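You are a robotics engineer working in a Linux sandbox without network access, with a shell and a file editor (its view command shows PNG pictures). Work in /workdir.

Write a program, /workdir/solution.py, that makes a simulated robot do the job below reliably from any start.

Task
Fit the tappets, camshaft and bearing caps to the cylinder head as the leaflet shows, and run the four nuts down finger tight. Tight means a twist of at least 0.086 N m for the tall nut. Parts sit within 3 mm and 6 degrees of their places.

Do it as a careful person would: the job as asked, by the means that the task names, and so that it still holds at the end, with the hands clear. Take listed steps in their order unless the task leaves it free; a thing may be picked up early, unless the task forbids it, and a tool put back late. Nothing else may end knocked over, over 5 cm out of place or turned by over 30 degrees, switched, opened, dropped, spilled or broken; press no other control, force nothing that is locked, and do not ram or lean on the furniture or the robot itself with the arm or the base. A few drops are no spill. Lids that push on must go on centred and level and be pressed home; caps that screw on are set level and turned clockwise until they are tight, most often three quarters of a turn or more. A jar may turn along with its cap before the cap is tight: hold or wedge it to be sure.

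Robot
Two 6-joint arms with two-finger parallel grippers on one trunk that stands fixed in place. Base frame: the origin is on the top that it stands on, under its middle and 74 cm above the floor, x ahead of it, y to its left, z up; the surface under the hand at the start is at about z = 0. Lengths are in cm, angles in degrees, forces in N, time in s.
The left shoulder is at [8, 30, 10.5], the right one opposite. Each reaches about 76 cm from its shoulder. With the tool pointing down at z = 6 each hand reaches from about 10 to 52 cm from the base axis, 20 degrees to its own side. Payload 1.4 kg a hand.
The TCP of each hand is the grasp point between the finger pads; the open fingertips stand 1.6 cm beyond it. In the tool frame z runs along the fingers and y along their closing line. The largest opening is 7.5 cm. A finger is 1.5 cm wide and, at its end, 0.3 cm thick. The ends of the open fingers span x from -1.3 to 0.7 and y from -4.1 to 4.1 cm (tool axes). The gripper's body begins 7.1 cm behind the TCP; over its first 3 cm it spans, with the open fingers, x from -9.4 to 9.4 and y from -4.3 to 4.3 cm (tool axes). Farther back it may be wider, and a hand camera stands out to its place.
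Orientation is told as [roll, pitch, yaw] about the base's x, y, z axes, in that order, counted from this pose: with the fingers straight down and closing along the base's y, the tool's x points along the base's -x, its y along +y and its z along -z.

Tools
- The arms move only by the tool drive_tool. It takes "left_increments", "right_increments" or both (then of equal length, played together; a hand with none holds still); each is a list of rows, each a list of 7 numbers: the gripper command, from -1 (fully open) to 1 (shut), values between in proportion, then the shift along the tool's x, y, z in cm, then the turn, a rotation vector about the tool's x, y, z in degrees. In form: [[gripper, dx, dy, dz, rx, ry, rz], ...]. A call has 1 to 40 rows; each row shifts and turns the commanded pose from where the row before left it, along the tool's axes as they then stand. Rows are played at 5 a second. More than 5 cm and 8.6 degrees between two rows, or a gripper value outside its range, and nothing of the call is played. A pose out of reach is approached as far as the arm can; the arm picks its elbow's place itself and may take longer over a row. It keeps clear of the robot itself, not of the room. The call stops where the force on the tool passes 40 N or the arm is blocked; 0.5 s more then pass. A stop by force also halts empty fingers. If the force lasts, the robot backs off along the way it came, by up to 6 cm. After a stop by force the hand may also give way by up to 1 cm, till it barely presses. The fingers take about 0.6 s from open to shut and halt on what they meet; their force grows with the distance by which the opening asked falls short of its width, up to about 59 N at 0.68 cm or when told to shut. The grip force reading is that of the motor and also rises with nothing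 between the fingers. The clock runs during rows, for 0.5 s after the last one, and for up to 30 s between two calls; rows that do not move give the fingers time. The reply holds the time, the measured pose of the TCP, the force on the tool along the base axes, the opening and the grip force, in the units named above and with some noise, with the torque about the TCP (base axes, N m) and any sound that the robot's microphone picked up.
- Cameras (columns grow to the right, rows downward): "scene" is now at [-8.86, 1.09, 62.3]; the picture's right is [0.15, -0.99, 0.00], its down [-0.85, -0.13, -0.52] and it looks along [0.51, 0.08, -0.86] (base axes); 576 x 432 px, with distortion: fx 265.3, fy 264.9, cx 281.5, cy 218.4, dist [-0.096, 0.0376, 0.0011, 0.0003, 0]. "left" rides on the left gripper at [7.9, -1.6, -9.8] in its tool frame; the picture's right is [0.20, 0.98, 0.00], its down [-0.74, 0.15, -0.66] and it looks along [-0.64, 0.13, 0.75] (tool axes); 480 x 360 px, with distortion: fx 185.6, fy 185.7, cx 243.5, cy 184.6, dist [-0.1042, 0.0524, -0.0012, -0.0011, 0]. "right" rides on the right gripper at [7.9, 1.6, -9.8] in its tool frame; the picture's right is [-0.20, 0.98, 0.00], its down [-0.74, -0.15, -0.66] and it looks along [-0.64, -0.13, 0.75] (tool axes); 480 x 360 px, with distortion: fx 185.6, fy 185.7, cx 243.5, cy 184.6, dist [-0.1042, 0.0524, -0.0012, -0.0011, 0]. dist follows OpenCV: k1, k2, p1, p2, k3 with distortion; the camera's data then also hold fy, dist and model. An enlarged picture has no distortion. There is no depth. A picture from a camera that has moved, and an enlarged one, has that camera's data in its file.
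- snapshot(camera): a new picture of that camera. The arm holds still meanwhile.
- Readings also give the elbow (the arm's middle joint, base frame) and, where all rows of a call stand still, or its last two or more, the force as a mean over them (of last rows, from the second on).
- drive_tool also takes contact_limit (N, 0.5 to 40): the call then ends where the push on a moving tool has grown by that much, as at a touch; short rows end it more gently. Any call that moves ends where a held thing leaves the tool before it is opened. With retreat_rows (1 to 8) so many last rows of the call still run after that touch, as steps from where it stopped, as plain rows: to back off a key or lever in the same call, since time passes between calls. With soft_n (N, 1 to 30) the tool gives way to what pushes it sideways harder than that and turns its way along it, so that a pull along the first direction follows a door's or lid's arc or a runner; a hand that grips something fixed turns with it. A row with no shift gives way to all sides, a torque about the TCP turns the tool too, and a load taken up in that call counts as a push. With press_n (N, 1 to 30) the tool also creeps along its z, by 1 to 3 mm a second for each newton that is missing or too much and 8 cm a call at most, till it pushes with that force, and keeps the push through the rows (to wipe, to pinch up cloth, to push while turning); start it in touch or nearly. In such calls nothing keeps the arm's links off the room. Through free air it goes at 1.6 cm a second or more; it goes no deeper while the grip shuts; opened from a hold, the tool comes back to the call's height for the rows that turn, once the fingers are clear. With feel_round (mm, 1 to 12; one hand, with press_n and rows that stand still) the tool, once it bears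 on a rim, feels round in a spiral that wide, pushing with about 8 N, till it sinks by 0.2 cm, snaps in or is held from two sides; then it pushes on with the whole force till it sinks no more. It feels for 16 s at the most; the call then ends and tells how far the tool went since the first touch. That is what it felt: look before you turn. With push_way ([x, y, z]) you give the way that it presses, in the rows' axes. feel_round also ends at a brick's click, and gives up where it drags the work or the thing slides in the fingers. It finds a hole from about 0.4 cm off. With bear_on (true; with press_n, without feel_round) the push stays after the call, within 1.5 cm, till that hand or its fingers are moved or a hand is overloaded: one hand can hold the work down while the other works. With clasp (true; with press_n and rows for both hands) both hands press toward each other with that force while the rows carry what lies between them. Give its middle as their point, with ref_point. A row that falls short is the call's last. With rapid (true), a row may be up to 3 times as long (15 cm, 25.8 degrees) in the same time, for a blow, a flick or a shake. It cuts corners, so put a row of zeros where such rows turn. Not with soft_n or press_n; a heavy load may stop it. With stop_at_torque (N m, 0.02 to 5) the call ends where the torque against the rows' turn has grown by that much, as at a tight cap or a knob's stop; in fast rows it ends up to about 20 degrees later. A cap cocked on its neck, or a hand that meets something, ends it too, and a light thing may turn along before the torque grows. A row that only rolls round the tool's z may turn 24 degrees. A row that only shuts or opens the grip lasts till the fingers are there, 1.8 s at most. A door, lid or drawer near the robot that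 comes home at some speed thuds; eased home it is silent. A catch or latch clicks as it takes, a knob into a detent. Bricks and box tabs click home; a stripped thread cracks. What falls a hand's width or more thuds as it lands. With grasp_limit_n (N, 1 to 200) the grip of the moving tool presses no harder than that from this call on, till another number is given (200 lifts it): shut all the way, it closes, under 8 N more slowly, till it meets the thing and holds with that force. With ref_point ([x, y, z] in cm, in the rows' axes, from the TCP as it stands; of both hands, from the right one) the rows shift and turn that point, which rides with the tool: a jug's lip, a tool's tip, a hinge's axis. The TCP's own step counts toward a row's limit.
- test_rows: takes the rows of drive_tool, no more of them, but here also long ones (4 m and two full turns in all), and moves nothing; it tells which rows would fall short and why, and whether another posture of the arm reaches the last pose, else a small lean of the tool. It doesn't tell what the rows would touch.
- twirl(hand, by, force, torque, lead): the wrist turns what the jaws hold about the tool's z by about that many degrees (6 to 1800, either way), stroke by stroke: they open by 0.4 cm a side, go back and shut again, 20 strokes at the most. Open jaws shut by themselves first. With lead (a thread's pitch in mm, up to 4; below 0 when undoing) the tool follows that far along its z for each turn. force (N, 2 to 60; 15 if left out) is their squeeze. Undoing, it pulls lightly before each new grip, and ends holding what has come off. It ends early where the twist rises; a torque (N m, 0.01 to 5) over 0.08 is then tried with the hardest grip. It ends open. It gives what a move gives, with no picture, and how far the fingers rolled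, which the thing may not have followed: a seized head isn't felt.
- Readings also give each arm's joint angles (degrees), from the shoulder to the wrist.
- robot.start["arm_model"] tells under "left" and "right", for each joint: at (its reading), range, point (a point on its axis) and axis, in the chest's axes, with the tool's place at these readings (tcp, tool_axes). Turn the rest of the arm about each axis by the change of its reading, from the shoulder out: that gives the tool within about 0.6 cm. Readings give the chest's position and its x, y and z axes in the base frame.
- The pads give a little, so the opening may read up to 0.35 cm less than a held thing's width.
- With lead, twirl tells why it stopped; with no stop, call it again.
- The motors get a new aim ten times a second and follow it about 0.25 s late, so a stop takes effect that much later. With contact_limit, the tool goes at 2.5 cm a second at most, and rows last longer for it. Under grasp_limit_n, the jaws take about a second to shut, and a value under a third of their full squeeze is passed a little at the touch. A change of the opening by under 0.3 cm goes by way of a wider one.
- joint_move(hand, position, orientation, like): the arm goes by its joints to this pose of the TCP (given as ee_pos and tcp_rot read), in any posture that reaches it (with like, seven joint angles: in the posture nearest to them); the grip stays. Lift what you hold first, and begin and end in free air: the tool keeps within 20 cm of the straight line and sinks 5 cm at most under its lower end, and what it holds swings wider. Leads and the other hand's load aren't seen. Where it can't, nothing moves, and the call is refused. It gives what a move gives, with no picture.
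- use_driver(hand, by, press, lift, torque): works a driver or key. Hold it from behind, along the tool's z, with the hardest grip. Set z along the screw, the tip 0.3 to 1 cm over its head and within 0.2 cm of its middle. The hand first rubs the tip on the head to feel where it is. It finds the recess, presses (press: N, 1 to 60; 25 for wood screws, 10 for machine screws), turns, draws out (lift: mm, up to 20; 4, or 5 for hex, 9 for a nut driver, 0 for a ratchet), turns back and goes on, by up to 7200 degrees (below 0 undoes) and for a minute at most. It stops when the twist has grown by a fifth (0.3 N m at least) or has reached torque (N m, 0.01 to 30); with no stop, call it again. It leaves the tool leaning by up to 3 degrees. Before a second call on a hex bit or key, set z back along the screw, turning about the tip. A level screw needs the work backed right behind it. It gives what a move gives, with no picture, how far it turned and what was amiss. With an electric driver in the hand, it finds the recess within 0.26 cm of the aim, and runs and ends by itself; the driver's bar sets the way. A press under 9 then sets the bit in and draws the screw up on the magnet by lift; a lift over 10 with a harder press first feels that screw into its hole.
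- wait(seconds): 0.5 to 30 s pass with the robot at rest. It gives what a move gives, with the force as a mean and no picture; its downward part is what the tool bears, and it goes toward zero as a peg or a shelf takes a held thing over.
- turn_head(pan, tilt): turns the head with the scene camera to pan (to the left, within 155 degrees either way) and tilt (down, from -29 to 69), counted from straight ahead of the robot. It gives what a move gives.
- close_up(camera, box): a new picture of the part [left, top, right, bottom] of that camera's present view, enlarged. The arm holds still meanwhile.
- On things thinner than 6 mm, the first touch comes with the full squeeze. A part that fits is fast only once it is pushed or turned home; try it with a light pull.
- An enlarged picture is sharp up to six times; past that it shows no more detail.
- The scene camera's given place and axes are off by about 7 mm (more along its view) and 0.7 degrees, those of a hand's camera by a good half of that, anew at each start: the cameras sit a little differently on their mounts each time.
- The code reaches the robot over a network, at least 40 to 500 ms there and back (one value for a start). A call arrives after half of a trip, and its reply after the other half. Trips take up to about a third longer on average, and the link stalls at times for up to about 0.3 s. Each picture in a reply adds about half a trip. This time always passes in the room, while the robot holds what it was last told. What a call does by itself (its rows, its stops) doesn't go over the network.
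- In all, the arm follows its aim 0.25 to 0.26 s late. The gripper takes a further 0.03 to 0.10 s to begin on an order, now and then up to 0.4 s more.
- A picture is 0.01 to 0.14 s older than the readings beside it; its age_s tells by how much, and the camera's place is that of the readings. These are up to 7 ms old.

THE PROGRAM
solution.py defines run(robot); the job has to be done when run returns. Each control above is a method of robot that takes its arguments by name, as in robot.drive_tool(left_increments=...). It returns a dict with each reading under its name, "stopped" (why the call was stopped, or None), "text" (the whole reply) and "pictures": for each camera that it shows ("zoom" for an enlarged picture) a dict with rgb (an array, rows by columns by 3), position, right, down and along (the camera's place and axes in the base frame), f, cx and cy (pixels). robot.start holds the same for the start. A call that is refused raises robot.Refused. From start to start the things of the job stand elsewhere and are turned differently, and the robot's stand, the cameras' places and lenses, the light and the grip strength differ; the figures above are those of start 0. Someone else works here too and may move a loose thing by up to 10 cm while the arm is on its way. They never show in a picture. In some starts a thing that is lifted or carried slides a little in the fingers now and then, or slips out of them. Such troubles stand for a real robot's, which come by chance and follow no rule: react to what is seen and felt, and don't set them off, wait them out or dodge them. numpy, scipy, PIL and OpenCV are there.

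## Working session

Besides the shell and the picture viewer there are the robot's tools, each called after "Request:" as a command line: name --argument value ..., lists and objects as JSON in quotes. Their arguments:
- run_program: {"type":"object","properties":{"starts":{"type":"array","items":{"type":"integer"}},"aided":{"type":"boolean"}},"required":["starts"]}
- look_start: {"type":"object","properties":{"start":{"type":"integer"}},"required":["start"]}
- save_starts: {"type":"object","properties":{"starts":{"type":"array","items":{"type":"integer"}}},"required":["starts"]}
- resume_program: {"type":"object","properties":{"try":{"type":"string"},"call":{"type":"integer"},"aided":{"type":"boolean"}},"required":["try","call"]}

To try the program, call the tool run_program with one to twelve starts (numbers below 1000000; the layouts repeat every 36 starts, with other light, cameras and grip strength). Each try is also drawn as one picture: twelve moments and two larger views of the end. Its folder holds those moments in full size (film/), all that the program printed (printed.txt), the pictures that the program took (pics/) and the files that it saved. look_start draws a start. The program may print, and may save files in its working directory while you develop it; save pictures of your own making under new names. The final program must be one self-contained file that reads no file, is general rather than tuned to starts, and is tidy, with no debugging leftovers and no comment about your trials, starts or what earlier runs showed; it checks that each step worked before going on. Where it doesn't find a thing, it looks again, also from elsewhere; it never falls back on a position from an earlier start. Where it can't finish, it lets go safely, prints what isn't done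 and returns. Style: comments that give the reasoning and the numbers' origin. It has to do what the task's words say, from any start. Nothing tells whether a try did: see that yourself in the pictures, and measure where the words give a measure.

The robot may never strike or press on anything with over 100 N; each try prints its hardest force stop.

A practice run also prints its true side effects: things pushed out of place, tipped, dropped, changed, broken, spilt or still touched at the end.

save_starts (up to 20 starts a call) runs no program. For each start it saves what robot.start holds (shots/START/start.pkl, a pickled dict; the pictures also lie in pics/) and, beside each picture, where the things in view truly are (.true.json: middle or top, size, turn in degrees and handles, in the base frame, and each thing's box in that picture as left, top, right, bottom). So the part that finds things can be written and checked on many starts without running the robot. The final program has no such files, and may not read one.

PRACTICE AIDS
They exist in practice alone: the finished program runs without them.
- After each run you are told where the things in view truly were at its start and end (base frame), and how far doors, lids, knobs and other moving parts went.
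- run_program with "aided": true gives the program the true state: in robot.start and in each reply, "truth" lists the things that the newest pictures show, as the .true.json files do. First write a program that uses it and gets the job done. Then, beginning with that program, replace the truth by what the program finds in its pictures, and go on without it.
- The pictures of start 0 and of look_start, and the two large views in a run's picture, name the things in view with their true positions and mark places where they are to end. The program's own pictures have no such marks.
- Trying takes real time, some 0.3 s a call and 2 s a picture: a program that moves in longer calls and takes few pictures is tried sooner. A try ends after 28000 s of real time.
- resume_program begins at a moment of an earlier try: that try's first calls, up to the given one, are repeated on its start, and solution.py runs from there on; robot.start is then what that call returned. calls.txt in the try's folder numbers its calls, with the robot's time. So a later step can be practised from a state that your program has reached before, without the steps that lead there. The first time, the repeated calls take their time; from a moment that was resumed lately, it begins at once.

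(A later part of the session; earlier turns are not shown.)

```bash
cd /workdir && cat src/i_plan.py src/j_job.py
```

```text
# ---------------------------------------------------------------- planning which hand takes what where

RISE = 4.0  # a hand comes down onto a part and leaves it straight, over this height
MOVE = 3.0  # the cost of setting a part down and taking it up again, against 0.2 to 1.5 for an awkward posture
WIDE, NARROW = 1.6, 0.8  # by how much the fingers open beyond a part: with room to spare, and without


def reach_costs(arm, tools):
    """What tool poses cost by how near the joints come to their limits; endless where the arm can't get.

    Near full stretch the joints' friction moves the tool the most, so that costs too, and so does a low hand.
    """
    q = arm.posture(np.array([tools, up(tools, RISE), drawn_back(tools, RISE)]))
    room = arm.chain.room(q).min(0)
    stretch = np.clip(70 - q[0, ..., 2], 0, None) / 50
    low = np.clip(np.degrees(np.arccos(np.clip(-tools[..., 2, 2], -1, 1))) - 30, 0, None) / 20
    return np.where(room > 2, 3 / np.maximum(room, 2) + np.abs(q[0, ..., 5]) / 150 + stretch + low, np.inf)


def room_costs(arm, tools, opening, solids, slack=0.0):
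    """What tool poses cost by how near the hand comes to other things on its way down and up."""
    costs, slanting = np.zeros(len(tools)), np.abs(tools[:, 2, 1]) > 0.05
    for way, height in [(up, 0), *itertools.product((up, drawn_back), (RISE / 4, RISE / 2, RISE))]:
        for some in np.array_split(np.flatnonzero((costs < np.inf) & (slanting | (way is up))), 1 + len(tools) // 300):
            if len(some):
                gaps = arm.gaps(arm.posture(way(tools[some], height)), solids, opening, tips=0.8) + slack
                costs[some] = np.maximum(costs[some], np.where(gaps > 0.1, 0.15 / np.clip(gaps, 0.1, 1), np.inf))
    return costs


class Move:
    """An arm takes a part with the tool at `grasp` in the part's axes, which is about `hold` in those axes after
    their `turn`. It is brought to `end`, which is goal number `goal` or, if that is None, a stop on the way."""

    def __init__(self, cost, arm, grasp, turn, hold, opening, end, goal):
        self.cost, self.arm, self.grasp, self.turn, self.hold = cost, arm, grasp, turn, hold
        self.opening, self.end, self.goal = opening, end, goal


class Planner(Finder):
    """Chooses holds, and stops on the mat where one hold or one arm can't do the whole way."""

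    def __init__(self, robot):
        super().__init__(robot)
        self.setbacks = 0  # of the step in hand; each makes the choice more random, so that it doesn't repeat itself

    def slots(self, part, count, lies):
        """Random free spots on the mat that the pole's camera sees: the part's poses there, and which lie each has."""
        model, n, rng = part.model, 6 * count, self.rng
        spots, kinds = rng.uniform((8, -45, 0), (50, 45, 0), (n, 3)), rng.integers(len(lies), size=n)
        slots = np.array([lying(model, lies[kind], rng.uniform(0, 360), spot) for spot, kind in zip(spots, kinds)])
        balls = balls_of(model, 1.5)[:, :3] @ slots[:, :3, :3].transpose(0, 2, 1) + slots[:, None, :3, 3]
        solids = self.fixtures() + [s for other in self.parts if other is not part for s in other.solids()]
        solids += [s for arm in self.arms.values() for s in arm.solids(parked(arm))]
        free = (clearance(balls, 0.0, solids, -9) > 2.5) & (self.mat.distance(balls).max(1) < -8)
        free &= in_sight(self.eyes["scene"].where()[:3, 3], spots + Z, solids)
        return slots[free][:count], kinds[free][:count]

    def skews(self, part, count):
        """Poses a little off the part's own, for a tight spot: a light part gives way as the fingers close on it."""
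        if part.model is self.camshaft:
            return [part.pose]
        middle = apply(part.pose, part.model.middle)
        turns = self.rng.uniform(-1, 1, (count, 3)) * np.radians([13, 13, 18 if part.model is self.nut else 4])
        return [pose(middle + self.rng.uniform(0, 0.3) * Z, turn(t)) @ pose(-middle) @ part.pose for t in turns]

    def allowed(self, arm, tool, opening):
        """Close to the robot's own feet, ask it whether it would go there, and a little nearer still."""
        feet = np.array([np.zeros(3)] + [other.chain.base for other in self.arms.values()]) - tool[:3, 3]
        toward = feet[np.linalg.norm(feet, axis=1).argmin()]
        if np.linalg.norm(toward) > 24:
            return True
        nearer = pose(0.3 * unit(toward)) @ tool
        return arm.allows(arm.posture(np.array([drawn_back(tool, RISE), nearer])), opening)

    def plan(self, part, grips, goals, slots=(), skews=(), extra=0.0):
        """The first move of the cheapest way to any goal, or None; `extra` is what each goal costs in itself.

        Reach is quickly reckoned for all stations; room is slow to check, so only for those on the best way so far.
        """
        arms = list(self.arms.values())
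        stations = np.array([part.pose, *skews, *goals, *slots])[:, None] @ grips.turns
        first = 1 + len(skews)
        tools = stations[:, None] @ grips.holds[:, None]
        costs = np.array([reach_costs(arm, tools) for arm in arms]) + grips.efforts[:, None] / 2  # arm, station, hold, turn
        costs += self.rng.uniform(0, 0.5 * self.setbacks, costs.shape)
        costs[:, 1:first] += 0.5
        solids = [self.obstacles(arm, part) for arm in arms]
        openings = [grips.width + (NARROW if self.on_head(T) or (skews and i < first) else WIDE)
                    for i, T in enumerate(stations[:, 0])]
        ends = np.full(len(stations), np.inf)
        ends[first:first + len(goals)] = extra
        checked = set()
        while True:
            best, value = costs.min(-1), ends
            for _ in range(4):
                arrivals = (best + value[:, None])[:, first:]
                ways = best + arrivals.min(1)[:, None] + MOVE
                value = np.where(ends < np.inf, ends, ways.min((0, 2)))
            moves, here = [], value[:first].argmin()
            cost = value[here]
            if cost == np.inf:
                return None
            while ends[here] == np.inf:
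                a, hold = np.unravel_index(ways[:, here].argmin(), ways[:, here].shape)
                moves.append((a, hold, here, first + arrivals[a, :, hold].argmin()))
                here = moves[-1][3]
            new = {(a, station) for a, _, *both in moves for station in both} - checked
            if not new:
                a, hold, i, j = moves[0]
                start, end = ((k, hold, costs[a, k, hold].argmin()) for k in (i, j))
                barred = [at for at in (start, end) if not self.allowed(arms[a], tools[at], openings[at[0]])]
                if not barred:
                    return Move(cost, arms[a], inv(part.pose) @ tools[start], grips.turns[start[2]], grips.holds[hold],
                                openings[i], stations[j, end[2]], j - first if ends[j] < np.inf else None)
                costs[a][barred[0]] = np.inf
            for a, i in new:
                near = np.isfinite(costs[a, i])
                costs[a, i, near] += room_costs(arms[a], tools[i, near], openings[i], solids[a])
            checked |= new

    def upright(self, part):
        return part.model is self.camshaft or angle_between(part.pose[:3, 2], Z) < 25

    def plan_with_stops(self, part, goal):
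        lies = self.camshaft.righting(None)[2] if part.model is self.camshaft else [np.eye(4)]
        for count, skews in ((1, []), (2, self.skews(part, 40))):
            slots = self.slots(part, count * (200 if part.model is self.camshaft else 40), lies)[0]
            move = self.plan(part, part.model.grips, [goal], slots, skews)
            if move:
                return move
        return None

    def plan_righting(self, part):
        """A move toward standing a toppled part on the mat, and how it will lie after that move."""
        grips, ends, waits = part.model.righting(part.pose)
        for skews in ([], self.skews(part, 25)):
            goals, kinds = self.slots(part, 120, [release for release, _ in ends])
            tilts = np.array([angle_between(release[2, :3] * np.sign(release[2] @ lie[2]), lie[2, :3]) for release, lie in ends])
            move = self.plan(part, grips, goals, self.slots(part, 50, waits)[0], skews, tilts[kinds] / 15)
            if move and move.goal is None:
                return move, move.end
            if move:
                release, lie = ends[kinds[move.goal]]
                yaw = yaw_of((goals[move.goal] @ inv(release))[:3, 0])
                return move, lying(part.model, lie, yaw, apply(move.end, part.model.middle))
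        return None, None


# ---------------------------------------------------------------- handling the parts

class Place:
    """Where a part belongs, in the head's axes. It begins to go in at `entry` above that, and is let go at `drop`."""

    def __init__(self, name, model, point, entry, drop=0.0):
        self.name, self.model, self.seat, self.entry, self.drop = name, model, pose(point), entry, drop


NUT_SEAT = 11.8  # the top of a seated cap
NUT_SET = STUD_TOP - 0.4  # a nut slides this far onto its stud before the thread takes
PITCH = 0.125
CAMSHAFT_WEIGHT = 5.3
# Where to try next when a part does not go in: the bores and holes catch from about 1.5 mm off.
PROBES = np.r_[[(0, 0, 0)] * 2, ring_points((0, 0, 0), 0.15, 6)]


class Handler(Planner):
    """Picks parts up, fits them and sets them down, checking each by sight."""

    def lose(self, part, why):
        """Give up on where a part is, so that it is looked for."""
        if part.arm:
            part.arm.load, part.arm.weight = None, 0.0
            self.dropped.add(part.model)
        self.parts.remove(part)
        return Trouble(why)

    def close_up(self, arm, part, reach):
        """A close-up of a part from a hand's camera, with the model to fit in it and what may hide that."""
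        view = self.eyes[arm.side].zoom(corners_of(part.solids()), reach + 0.3, 0.6)
        screens = self.screens(view, part) + moved(self.head_model.solids + rest_solids(), inv(view.pose) @ self.head)
        return view, plain(part.model) if part.arm or self.on_head(part.pose) else part.model, screens

    def sight(self, arm, part, reach, prior, guesses=(np.eye(4),)):
        """A part's pose as a hand's camera sees it, or None if it does not show within reach."""
        view, model, screens = self.close_up(arm, part, reach)
        fit = self.fit_part(view, model, [part.pose @ T for T in guesses], reach, screens, prior)
        self.shown(view, model, fit, screens, "held" if part.arm else "", part.pose)  # dev
        # A bright tappet mirrors what is round it, so it may match less well than the other parts do.
        enough = 0.62 if part.arm else 0.45 if part.model is self.large else 0.55
        return view.pose @ fit.T if fit.score > enough and fit.count > 15 else None

    def locate(self, arm, part, reach):
        """Find a resting part anew, for someone may have moved it."""
        yaws = (0, -20, 20) if reach > 0.7 and part.model is self.nut and self.upright(part) else (0,)
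        tilt = 3 if self.on_head(part.pose) else 0.7
        T = self.sight(arm, part, reach, prior_at(part.pose, (1, 1, 0.3), (tilt, tilt, 6), part.model.middle),
                       [flat_pose(0, 0, 0, yaw) for yaw in yaws])
        if T is None:
            raise self.lose(part, f"a {part.model.name} is not where it should be")
        part.rests = T

    def check_hold(self, arm, part):
        """See how the part sits in the fingers. It can only slide and pivot between them."""
        if arm.opening < 1.0:
            raise self.lose(part, f"the {part.model.name} slipped out of the fingers")
        pivot = apply(inv(part.held), 0.7 * Z)
        for reach, tilts in ((0.5, (0,)), (0.89, (0, -10, 10, -20, 20, -35, 35))):
            guesses = [inv(part.held) @ pose(0.7 * Z, about(Y, tilt)) @ pose(-0.7 * Z) @ part.held for tilt in tilts]
            T = self.sight(arm, part, reach, prior_at(part.held, (0.4, 0.1, 0.4), (1.5, 5, 1.5), pivot), guesses)
            if T is not None:
                self.carry(arm, part, inv(arm.tool()) @ T)
                return
        raise Trouble(f"the {part.model.name} does not show in the fingers")

    def carry(self, arm, part, held):
        part.arm, part.held, part.place = arm, held, None
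        arm.load = balls_of(part.model, 0.8)
        arm.load[:, :3] = apply(held, arm.load[:, :3])
        arm.weight, arm.weight_at = CAMSHAFT_WEIGHT * (part.model is self.camshaft), apply(held, 2 * Y)

    def pick(self, part, move):
        arm, grasp, model = move.arm, move.grasp, part.model
        arm.grip(move.opening, 2, grasp_limit_n=200)
        arm.travel(arm.posture(drawn_back(part.pose @ grasp, RISE)), self.obstacles(arm))
        for height, reach in ((1.5, 2.0), (0.0, 0.6)):
            self.locate(arm, part, reach)
            q = arm.posture(part.pose @ grasp)
            if arm.chain.room(q) < 0.5 or arm.gaps(q, self.obstacles(arm, part), tips=0.8) < -0.3:
                raise Trouble(f"no room for the hand at the {model.name}")
            target = drawn_back(part.pose @ grasp, height)
            if arm.straight(target) or np.linalg.norm((arm.tool() - target)[:3, 3]) > 0.9:
                raise Trouble(f"the hand met something at the {model.name}")
        self.say(arm, "down", part.pose @ grasp)  # dev
        arm.grip(0, 5)
        self.say(arm, "shut", part.pose @ grasp)  # dev
        if not 0.5 < move.opening - arm.opening < WIDE + 0.5 or arm.opening < 1.0:
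            raise Trouble(f"the fingers did not get the {model.name}")
        # The closing fingers have squared the part up and centred it; a nut may have been caught by its corners.
        held = inv(arm.tool()) @ part.pose @ move.turn
        middle = apply(held, move.hold[:3, 3])
        held = pose(middle * [1, 0, 1], turn(np.cross(held[:3, :3] @ move.hold[:3, 1], Y))) @ pose(-middle) @ held
        self.carry(arm, part, held @ flat_pose(0, 0, 0, 30 * (model is self.nut and arm.opening > 1.78)))
        arm.straight(up(arm.tool(), RISE - 0.5))
        self.say(arm, "lifted")  # dev
        self.check_hold(arm, part)

    def let_go(self, arm, part):
        """Open and draw back: straight up on the head, and out from under the part on the mat."""
        part.rests, part.arm, arm.load = part.pose, None, None
        arm.unload()
        arm.grip(arm.opening + NARROW, 3)
        back = nudge(arm.tool(), [0, 0, -2.2, 0, 0, 0])
        if not self.on_head(part.pose) and np.isfinite(reach_costs(arm, back)) and arm.gaps(arm.posture(back), self.obstacles(arm, part)) > 0.5:
            arm.straight(back, 0.5)
            arm.straight(up(arm.tool(), 1.5))
        else:
            arm.straight(drawn_back(arm.tool(), RISE - 1))

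    def hold_costs(self, arm, part, ends):
        """What it costs to bring the part, as it is really held, to each of the poses."""
        tools = np.asarray(ends) @ inv(part.held)
        costs = reach_costs(arm, tools)
        near = np.isfinite(costs)
        costs[near] += room_costs(arm, tools[near], arm.opening + NARROW, self.obstacles(arm), 0.3)
        return costs

    def set_down(self, arm, part, wish=None, outcome=None):
        """Put the held part on the mat at the wished pose, from which it falls to the outcome; else on a near spot."""
        if wish is None or self.hold_costs(arm, part, [wish])[0] == np.inf:
            lies = part.model.righting(None)[2] if part.model is self.camshaft else [lie for lie, _ in part.model.lies]
            ends, kinds = self.slots(part, 200, lies)
            ends = ends[:, None] @ part.model.grips.turns
            costs = self.hold_costs(arm, part, ends) + np.linalg.norm(ends[..., :3, 3] - part.pose[:3, 3], axis=-1) / 20
            costs += MOVE * kinds[:, None] * (part.model is not self.camshaft)
            if costs.min() == np.inf:
                raise Trouble(f"no spot to put the {part.model.name} down")
            wish, outcome = ends[np.unravel_index(costs.argmin(), costs.shape)], None
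        arm.travel(arm.posture(up(wish @ inv(part.held), RISE - 1)), self.obstacles(arm))
        self.check_hold(arm, part)
        arm.straight(up(wish @ inv(part.held), 0.9))
        arm.lower(up(wish @ inv(part.held), -0.1))
        self.say(arm, "set down", wish @ inv(part.held))  # dev
        self.let_go(arm, part)
        part.rests = wish if outcome is None else outcome
        self.locate(arm, part, 2.0)

    def head_near(self, arm, T):
        """The head as this hand's camera sees it round a pose: what is left of the arm's errors cancels in it."""
        head = self.sight_head(arm, apply(self.head, T[:3, 3]))
        if head is None:
            raise Trouble("the hand's camera does not make out the head")
        return head

    def insert(self, arm, part, place, seat):
        """Bring the held part to its seat (head's axes). It goes in freely or not at all, so it is never forced."""
        arm.travel(arm.posture(up(self.head @ seat @ inv(part.held), place.entry + 2)), self.obstacles(arm), 1.2)
        for probe in PROBES:
            self.check_hold(arm, part)
            if self.hold_costs(arm, part, [up(self.head @ seat, place.drop + 0.4)])[0] == np.inf:
                raise Trouble(f"the {part.model.name} has shifted too far in the fingers")
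            arm.straight(up(self.head_near(arm, seat) @ seat @ inv(part.held), place.entry + 0.7))
            tool = pose(probe) @ self.head_near(arm, seat) @ seat @ inv(part.held)
            arm.land(up(tool, place.entry + 0.4), tries=4)
            self.say(arm, "hover", up(tool, place.entry + 0.4))  # dev
            short = arm.lower(up(tool, place.entry - 0.7))
            self.say(arm, "peck", up(tool, place.entry))  # dev
            if short < 0.42:
                break
            arm.push(up(tool, -1.0), up(tool, 1.8))
        else:
            raise Trouble(f"the {part.model.name} does not go in")
        depth = -0.15
        if place.drop:  # the fingers must stay clear of the bore's rim, so a tappet slides the last bit by itself
            heights = np.arange(0, place.entry, 0.05)
            depth = heights[np.argmax(arm.gaps(arm.posture(np.array([up(tool, h) for h in heights])), self.obstacles(arm)) > 0.15)]
        arm.lower(up(tool, depth))
        self.say(arm, "seat", up(tool, depth))  # dev
        self.let_go(arm, part)
        part.rests = self.head @ seat

    def seen_on_head(self, arm, part, place):
        """A part's pose in the head's axes, both seen from one posture; and the head as that arm has it."""
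        head = self.head_near(arm, place.seat)
        part.rests = head @ inv(self.head) @ part.rests
        self.locate(arm, part, 0.8)
        seen = inv(head) @ part.rests
        # One camera tells distance only to about 3 mm, so within that the part is taken to be over its place.
        ray = unit(seen[:3, 3] - apply(inv(head), self.eyes[arm.side].where()[:3, 3]))
        along = (place.seat - seen)[:2, 3] @ ray[:2] / (ray[:2] @ ray[:2] + 0.1)
        seen = pose(np.clip(along, -0.3, 0.3) * ray) @ seen
        part.rests = self.head @ seen
        return seen, head

    def check_seat(self, arm, part, place):
        """The part counts as fitted if it is seen well within the task's 3 mm and 6 degrees."""
        seen, _ = self.seen_on_head(arm, part, place)
        turns = part.model.grips.turns
        off = min((gap(place.seat @ turn, seen) for turn in turns), key=lambda d: np.linalg.norm(d[3:]))
        off[5] *= len(turns) <= 2  # tappets and nuts may be turned any way
        self.note("   seat off", off[:3], np.degrees(off[3:]), truth=part)  # dev
        if np.linalg.norm(off[:3]) > 0.25 or np.linalg.norm(off[3:]) > np.radians(4.5):
            raise Trouble(f"the {part.model.name} does not sit in its place")
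        part.place = place

    def bring(self, part, move, place=None, outcome=None):
        """Make a move. It ends in the place if there is one and the real hold allows it, otherwise on the mat."""
        self.note("move", part.model.name, move.arm.side, move.cost, part.pose[:3, 3], place.name if place else move.end[:3, 3], "lean", angle_between(move.hold[:3, 2], -Z), move.arm.posture(part.pose @ move.grasp).round(), move.arm.posture(move.end @ move.hold).round())  # dev
        self.pick(part, move)
        if place:
            seats = place.seat @ part.model.grips.turns
            costs = self.hold_costs(move.arm, part, up(self.head @ seats, place.drop + 0.4))
            if costs.min() < np.inf:
                self.insert(move.arm, part, place, seats[costs.argmin()])
                self.check_seat(move.arm, part, place)
                return
        self.set_down(move.arm, part, None if place else move.end, outcome)
```

```bash
cd /workdir && cat src/k_nuts.py src/l_run.py
```

```text
# ---------------------------------------------------------------- running the nuts down

# The squeeze is the torque limit: a hexagon cams the fingers apart at no less than the squeeze times its side,
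# 15 N x 0.98 cm = 0.147 N m, and with the pads' friction at about 0.22 N m. The task asks for 0.086 N m.
NUT_GRIP = 15.0
NUT_OPEN = 2.6  # clears the corners, 1.96 cm apart, as the fingers swing back


class Fitter(Handler):
    """Runs the nuts down. The wrist can't point straight down this high, so the leaning hand swings round the stud."""

    def choose_stroke(self, nut, spans):
        """The arm, the tool's pose on the nut at a stroke's start, and which of the spans (degrees) it has room for."""
        best = (np.inf,)
        holds = up(self.nut.grips.holds, 0.1)
        tools = yaws(15)[None] @ holds[:, None]
        low = up(nut.pose, NUT_SEAT - nut.pose[2, 3])
        for arm in self.arms.values():
            costs = np.maximum(reach_costs(arm, nut.pose @ tools), reach_costs(arm, low @ tools))
            near = np.isfinite(costs)
            if near.any():
                solids = self.obstacles(arm, nut, parked(self.other(arm)))
                costs[near] += room_costs(arm, low @ tools[near], NUT_OPEN, solids)
            costs += self.nut.grips.efforts[:, None] + self.rng.uniform(0, 0.5 * self.setbacks, costs.shape)
            costs += 0.5 * (np.abs(arm.q - parked(arm)).max() < 3)  # the hand that is out anyway goes first
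            for span in spans:
                worst = np.max([np.roll(costs, k, 1) for k in range(span // 15 + 1)], axis=0)[:, ::4] + 240 / span
                hold, start = np.unravel_index(worst.argmin(), worst.shape)
                if worst.min() < best[0]:
                    best = (worst.min(), arm, tools[hold, 4 * start], span)
        if best[0] == np.inf:
            raise Trouble("no hand has room to turn a nut")
        self.note("stroke", best[0], best[1].side, best[3], best[1].posture(nut.pose @ best[2]))  # dev
        return best[1:]

    def follow_nut(self, arm, nut):
        """Look at a nut on its stud, and give its pose as this arm has it."""
        seen, head = self.seen_on_head(arm, nut, nut.place)
        self.note("   nut", seen[:3, 3] - nut.place.seat[:3, 3], yaw_of(seen[:3, 0]), angle_between(seen[:3, 2], Z), truth=nut)  # dev
        if np.linalg.norm((seen - nut.place.seat)[:2, 3]) > 0.3 or angle_between(seen[:3, 2], Z) > 8:
            raise Trouble("a nut does not sit on its stud")
        seen = flat_pose(*nut.place.seat[:2, 3], seen[2, 3], yaw_of(seen[:3, 0]))
        nut.rests = self.head @ seen
        return head @ seen

    def reach_nut(self, arm, nut, grasp):
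        """Bring the open fingers round the nut, and give its pose as this arm has it."""
        self.park(self.other(arm))
        arm.grip(NUT_OPEN, 2)
        arm.travel(arm.posture(up(nut.pose @ grasp, 2.5)), self.obstacles(arm), 1.2)
        T = self.follow_nut(arm, nut)
        arm.straight(up(T @ grasp, 1.2))
        arm.land(T @ grasp, 0.1, 2)
        return T

    def swing(self, arm, T, grasp, start, end, pitch=0.0, **options):
        """Swing the hand round the nut at T, between two angles that count clockwise."""
        angles = np.linspace(start, end, 2 + abs(end - start) // 8)[1:]
        tools = np.array([T @ flat_pose(0, 0, -pitch * angle / 360, -angle) @ grasp for angle in angles])
        return arm.glide(arm.posture(tools), **options)

    def leave_nut(self, arm, nut):
        arm.grip(NUT_OPEN, 2)
        arm.straight(up(arm.tool(), 2.5))
        self.follow_nut(arm, nut)

    def run_down(self, nut):
        """Turn the nut stroke by stroke until the twist rises, with a look at it after every second turn."""
        arm, grasp, span = self.choose_stroke(nut, (120, 60))
        T = self.reach_nut(arm, nut, grasp)
        while not nut.snug:
            before = nut.pose[2, 3]
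            for _ in range(720 // span):
                arm.grip(0, 4, grasp_limit_n=NUT_GRIP)
                self.say(arm, "grip", T @ grasp)  # dev
                nut.snug = self.swing(arm, T, grasp, 0, span, PITCH, stop_at_torque=0.15) or arm.opening > Nut.across + 0.06
                if nut.snug:
                    self.say(arm, "snug")  # dev
                    break
                arm.grip(NUT_OPEN, 2)
                T, nut.rests = (up(at, -PITCH * span / 360) for at in (T, nut.rests))
                self.swing(arm, T, grasp, span, 0)
            else:
                T = self.follow_nut(arm, nut)
                if nut.pose[2, 3] > before - PITCH / 2:
                    if nut.pose[2, 3] > NUT_SET - PITCH:
                        nut.place = None  # its thread has not taken, so it is set on anew
                    raise Trouble("a nut does not run down")
        self.leave_nut(arm, nut)

    def tighten(self, nut):
        """A last short stroke. The nut is tight if it forces the fingers apart, stays behind them and is seen to be down."""
        arm, grasp, _ = self.choose_stroke(nut, (30,))
        T = self.reach_nut(arm, nut, grasp)
        arm.grip(0, 5, grasp_limit_n=NUT_GRIP)
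        before, opening = nut.pose, arm.opening
        self.swing(arm, T, grasp, 0, 22)
        forced = arm.opening - opening
        self.say(arm, "proved %.2f" % forced)  # dev
        self.leave_nut(arm, nut)
        turned = wrap(yaw_of(before[:3, 0]) - yaw_of(nut.pose[:3, 0]), 60)
        self.note("   turned", turned)  # dev
        if forced < 0.05 or turned > 16:
            nut.snug = turned < 20 and nut.pose[2, 3] < NUT_SEAT + 0.2
            raise Trouble("a nut still turns")
        if nut.pose[2, 3] > NUT_SEAT + 0.2:
            raise Trouble("a nut is stiff before it is down")
        nut.tight = True


# ---------------------------------------------------------------- the job

class Job(Fitter):
    """The leaflet's steps in their order, each tried anew after a setback."""

    def __init__(self, robot):
        super().__init__(robot)
        # A tappet's foot enters at the rim, the camshaft's journals at the saddles' edges, a cap at the studs' tips.
        self.places = [Place(f"the {model.name} at {y} cm", model, (0, y, DECK), RIM - DECK, 0.45)
                       for model, ys in ((self.large, (-2.4, 2.4)), (self.small, (-9.6, 9.6))) for y in ys]
        self.places.append(Place("the camshaft", self.camshaft, (0, 0, 10.0), 1.5))
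        self.places += [Place(f"the cap at {y} cm", self.cap, (0, y, TOWER_TOP), STUD_TOP - TOWER_TOP) for y in (-TOWER_Y, TOWER_Y)]
        self.places += [Place(f"the nut at {x}, {y} cm", self.nut, (x, y, NUT_SET), STUD_TOP - NUT_SET)
                        for x in (-STUD_X, STUD_X) for y in (-TOWER_Y, TOWER_Y)]
        self.calibrated = []

    def open_places(self):
        return [place for place in self.places if not any(part.place is place for part in self.parts)]

    def loose_nuts(self):
        return [part for part in self.parts if part.model is self.nut and part.place and not part.tight]

    def get_ready(self):
        for arm in self.arms.values():
            self.park(arm)
        if self.calibration is None:
            self.find_head()
        if self.leaflet is None:
            self.find_room()
        for arm in self.arms.values():
            if arm not in self.calibrated:
                self.calibrate(arm)
                self.calibrated.append(arm)
                self.park(arm)

    def fit_next(self):
        """One move toward the leaflet's first open step: the cheapest pairing of its parts and places."""
        for arm in self.arms.values():
            self.park(arm)
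        self.calibration.solve()
        model = self.open_places()[0].model
        places = [place for place in self.open_places() if place.model is model]
        parts = [part for part in self.parts if part.model is model and not part.place]
        if not parts:
            raise Trouble(f"a {model.name} is not to be found")
        for part in parts:
            if not self.upright(part):
                move, outcome = self.plan_righting(part)
                if move is None:
                    raise Trouble(f"no hand can stand the {model.name} up")
                self.bring(part, move, None, outcome)
                return
        goals = [up(self.head @ place.seat, place.drop) for place in places]
        moves = [[self.plan(part, model.grips, [goal]) for goal in goals] for part in parts]
        costs = np.array([[move.cost if move else 3 * MOVE + 3 for move in row] for row in moves])
        i, j = min(zip(*linear_sum_assignment(costs)), key=lambda pair: costs[pair])
        move = moves[i][j] if costs[i, j] < 2 * MOVE + 2 else self.plan_with_stops(parts[i], goals[j])
        if move is None:
            raise Trouble(f"no hand can bring the {model.name}")
        self.bring(parts[i], move, None if move.goal is None else places[j])

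    def recover(self):
        """Get the hands empty and clear of everything."""
        for arm in self.arms.values():
            part = next((part for part in self.parts if part.arm is arm), None)
            if part:
                arm.grip(0, 3)
            if part and arm.opening < 1.0:
                self.lose(part, "")
                part = None
            if np.abs(arm.q - parked(arm)).max() < 3:
                continue
            if not part and arm.asked < 1:
                arm.grip(arm.opening + NARROW, 3)
            if arm.gaps(arm.q, self.obstacles(arm), load=arm.load) < 2:
                rises = [h for h in (RISE, 3, 2, 1) if arm.chain.room(arm.posture(up(arm.tool(), h))) > 0.5]
                arm.straight(up(arm.tool(), max(rises, default=0)))
            arm.settle(arm.tool(), 0.2, 2)
            if part:
                self.set_down(arm, part)

    def step(self):
        if len(self.calibrated) < 2:
            self.get_ready()
        if self.unknown or (self.missing() and self.setbacks):
            self.survey()
            self.surveyed()  # dev
        if not self.loose_nuts():
            self.fit_next()
        elif self.loose_nuts()[0].snug:
            self.tighten(self.loose_nuts()[0])
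        else:
            self.run_down(self.loose_nuts()[0])

    def work(self):
        upset, done = False, 0
        while (self.open_places() or self.loose_nuts()) and self.setbacks < 8:
            try:
                if upset:
                    self.recover()
                upset = False
                self.step()
            except (Trouble, self.robot.Refused) as trouble:
                print(f"Setback: {trouble}.")
                self.troubled()  # dev
                upset, self.setbacks = True, self.setbacks + 1
            progress = sum(bool(part.place) + part.tight for part in self.parts)
            if progress > done:
                done, self.setbacks = progress, 0

    def finish(self):
        try:
            if self.setbacks:
                self.recover()
            for arm in self.arms.values():
                self.park(arm)
        except (Trouble, self.robot.Refused) as trouble:
            print(f"The hands could not be drawn back: {trouble}.")
        undone = [place.name + " is not fitted" for place in self.open_places()]
        undone += [nut.place.name + " is not tight" for nut in self.loose_nuts()]
        print("Not done: " + "; ".join(undone) + "." if undone else "All parts are fitted and the four nuts are tight.")


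def run(robot):
    job = Job(robot)
    job.work()
    job.finish()
```

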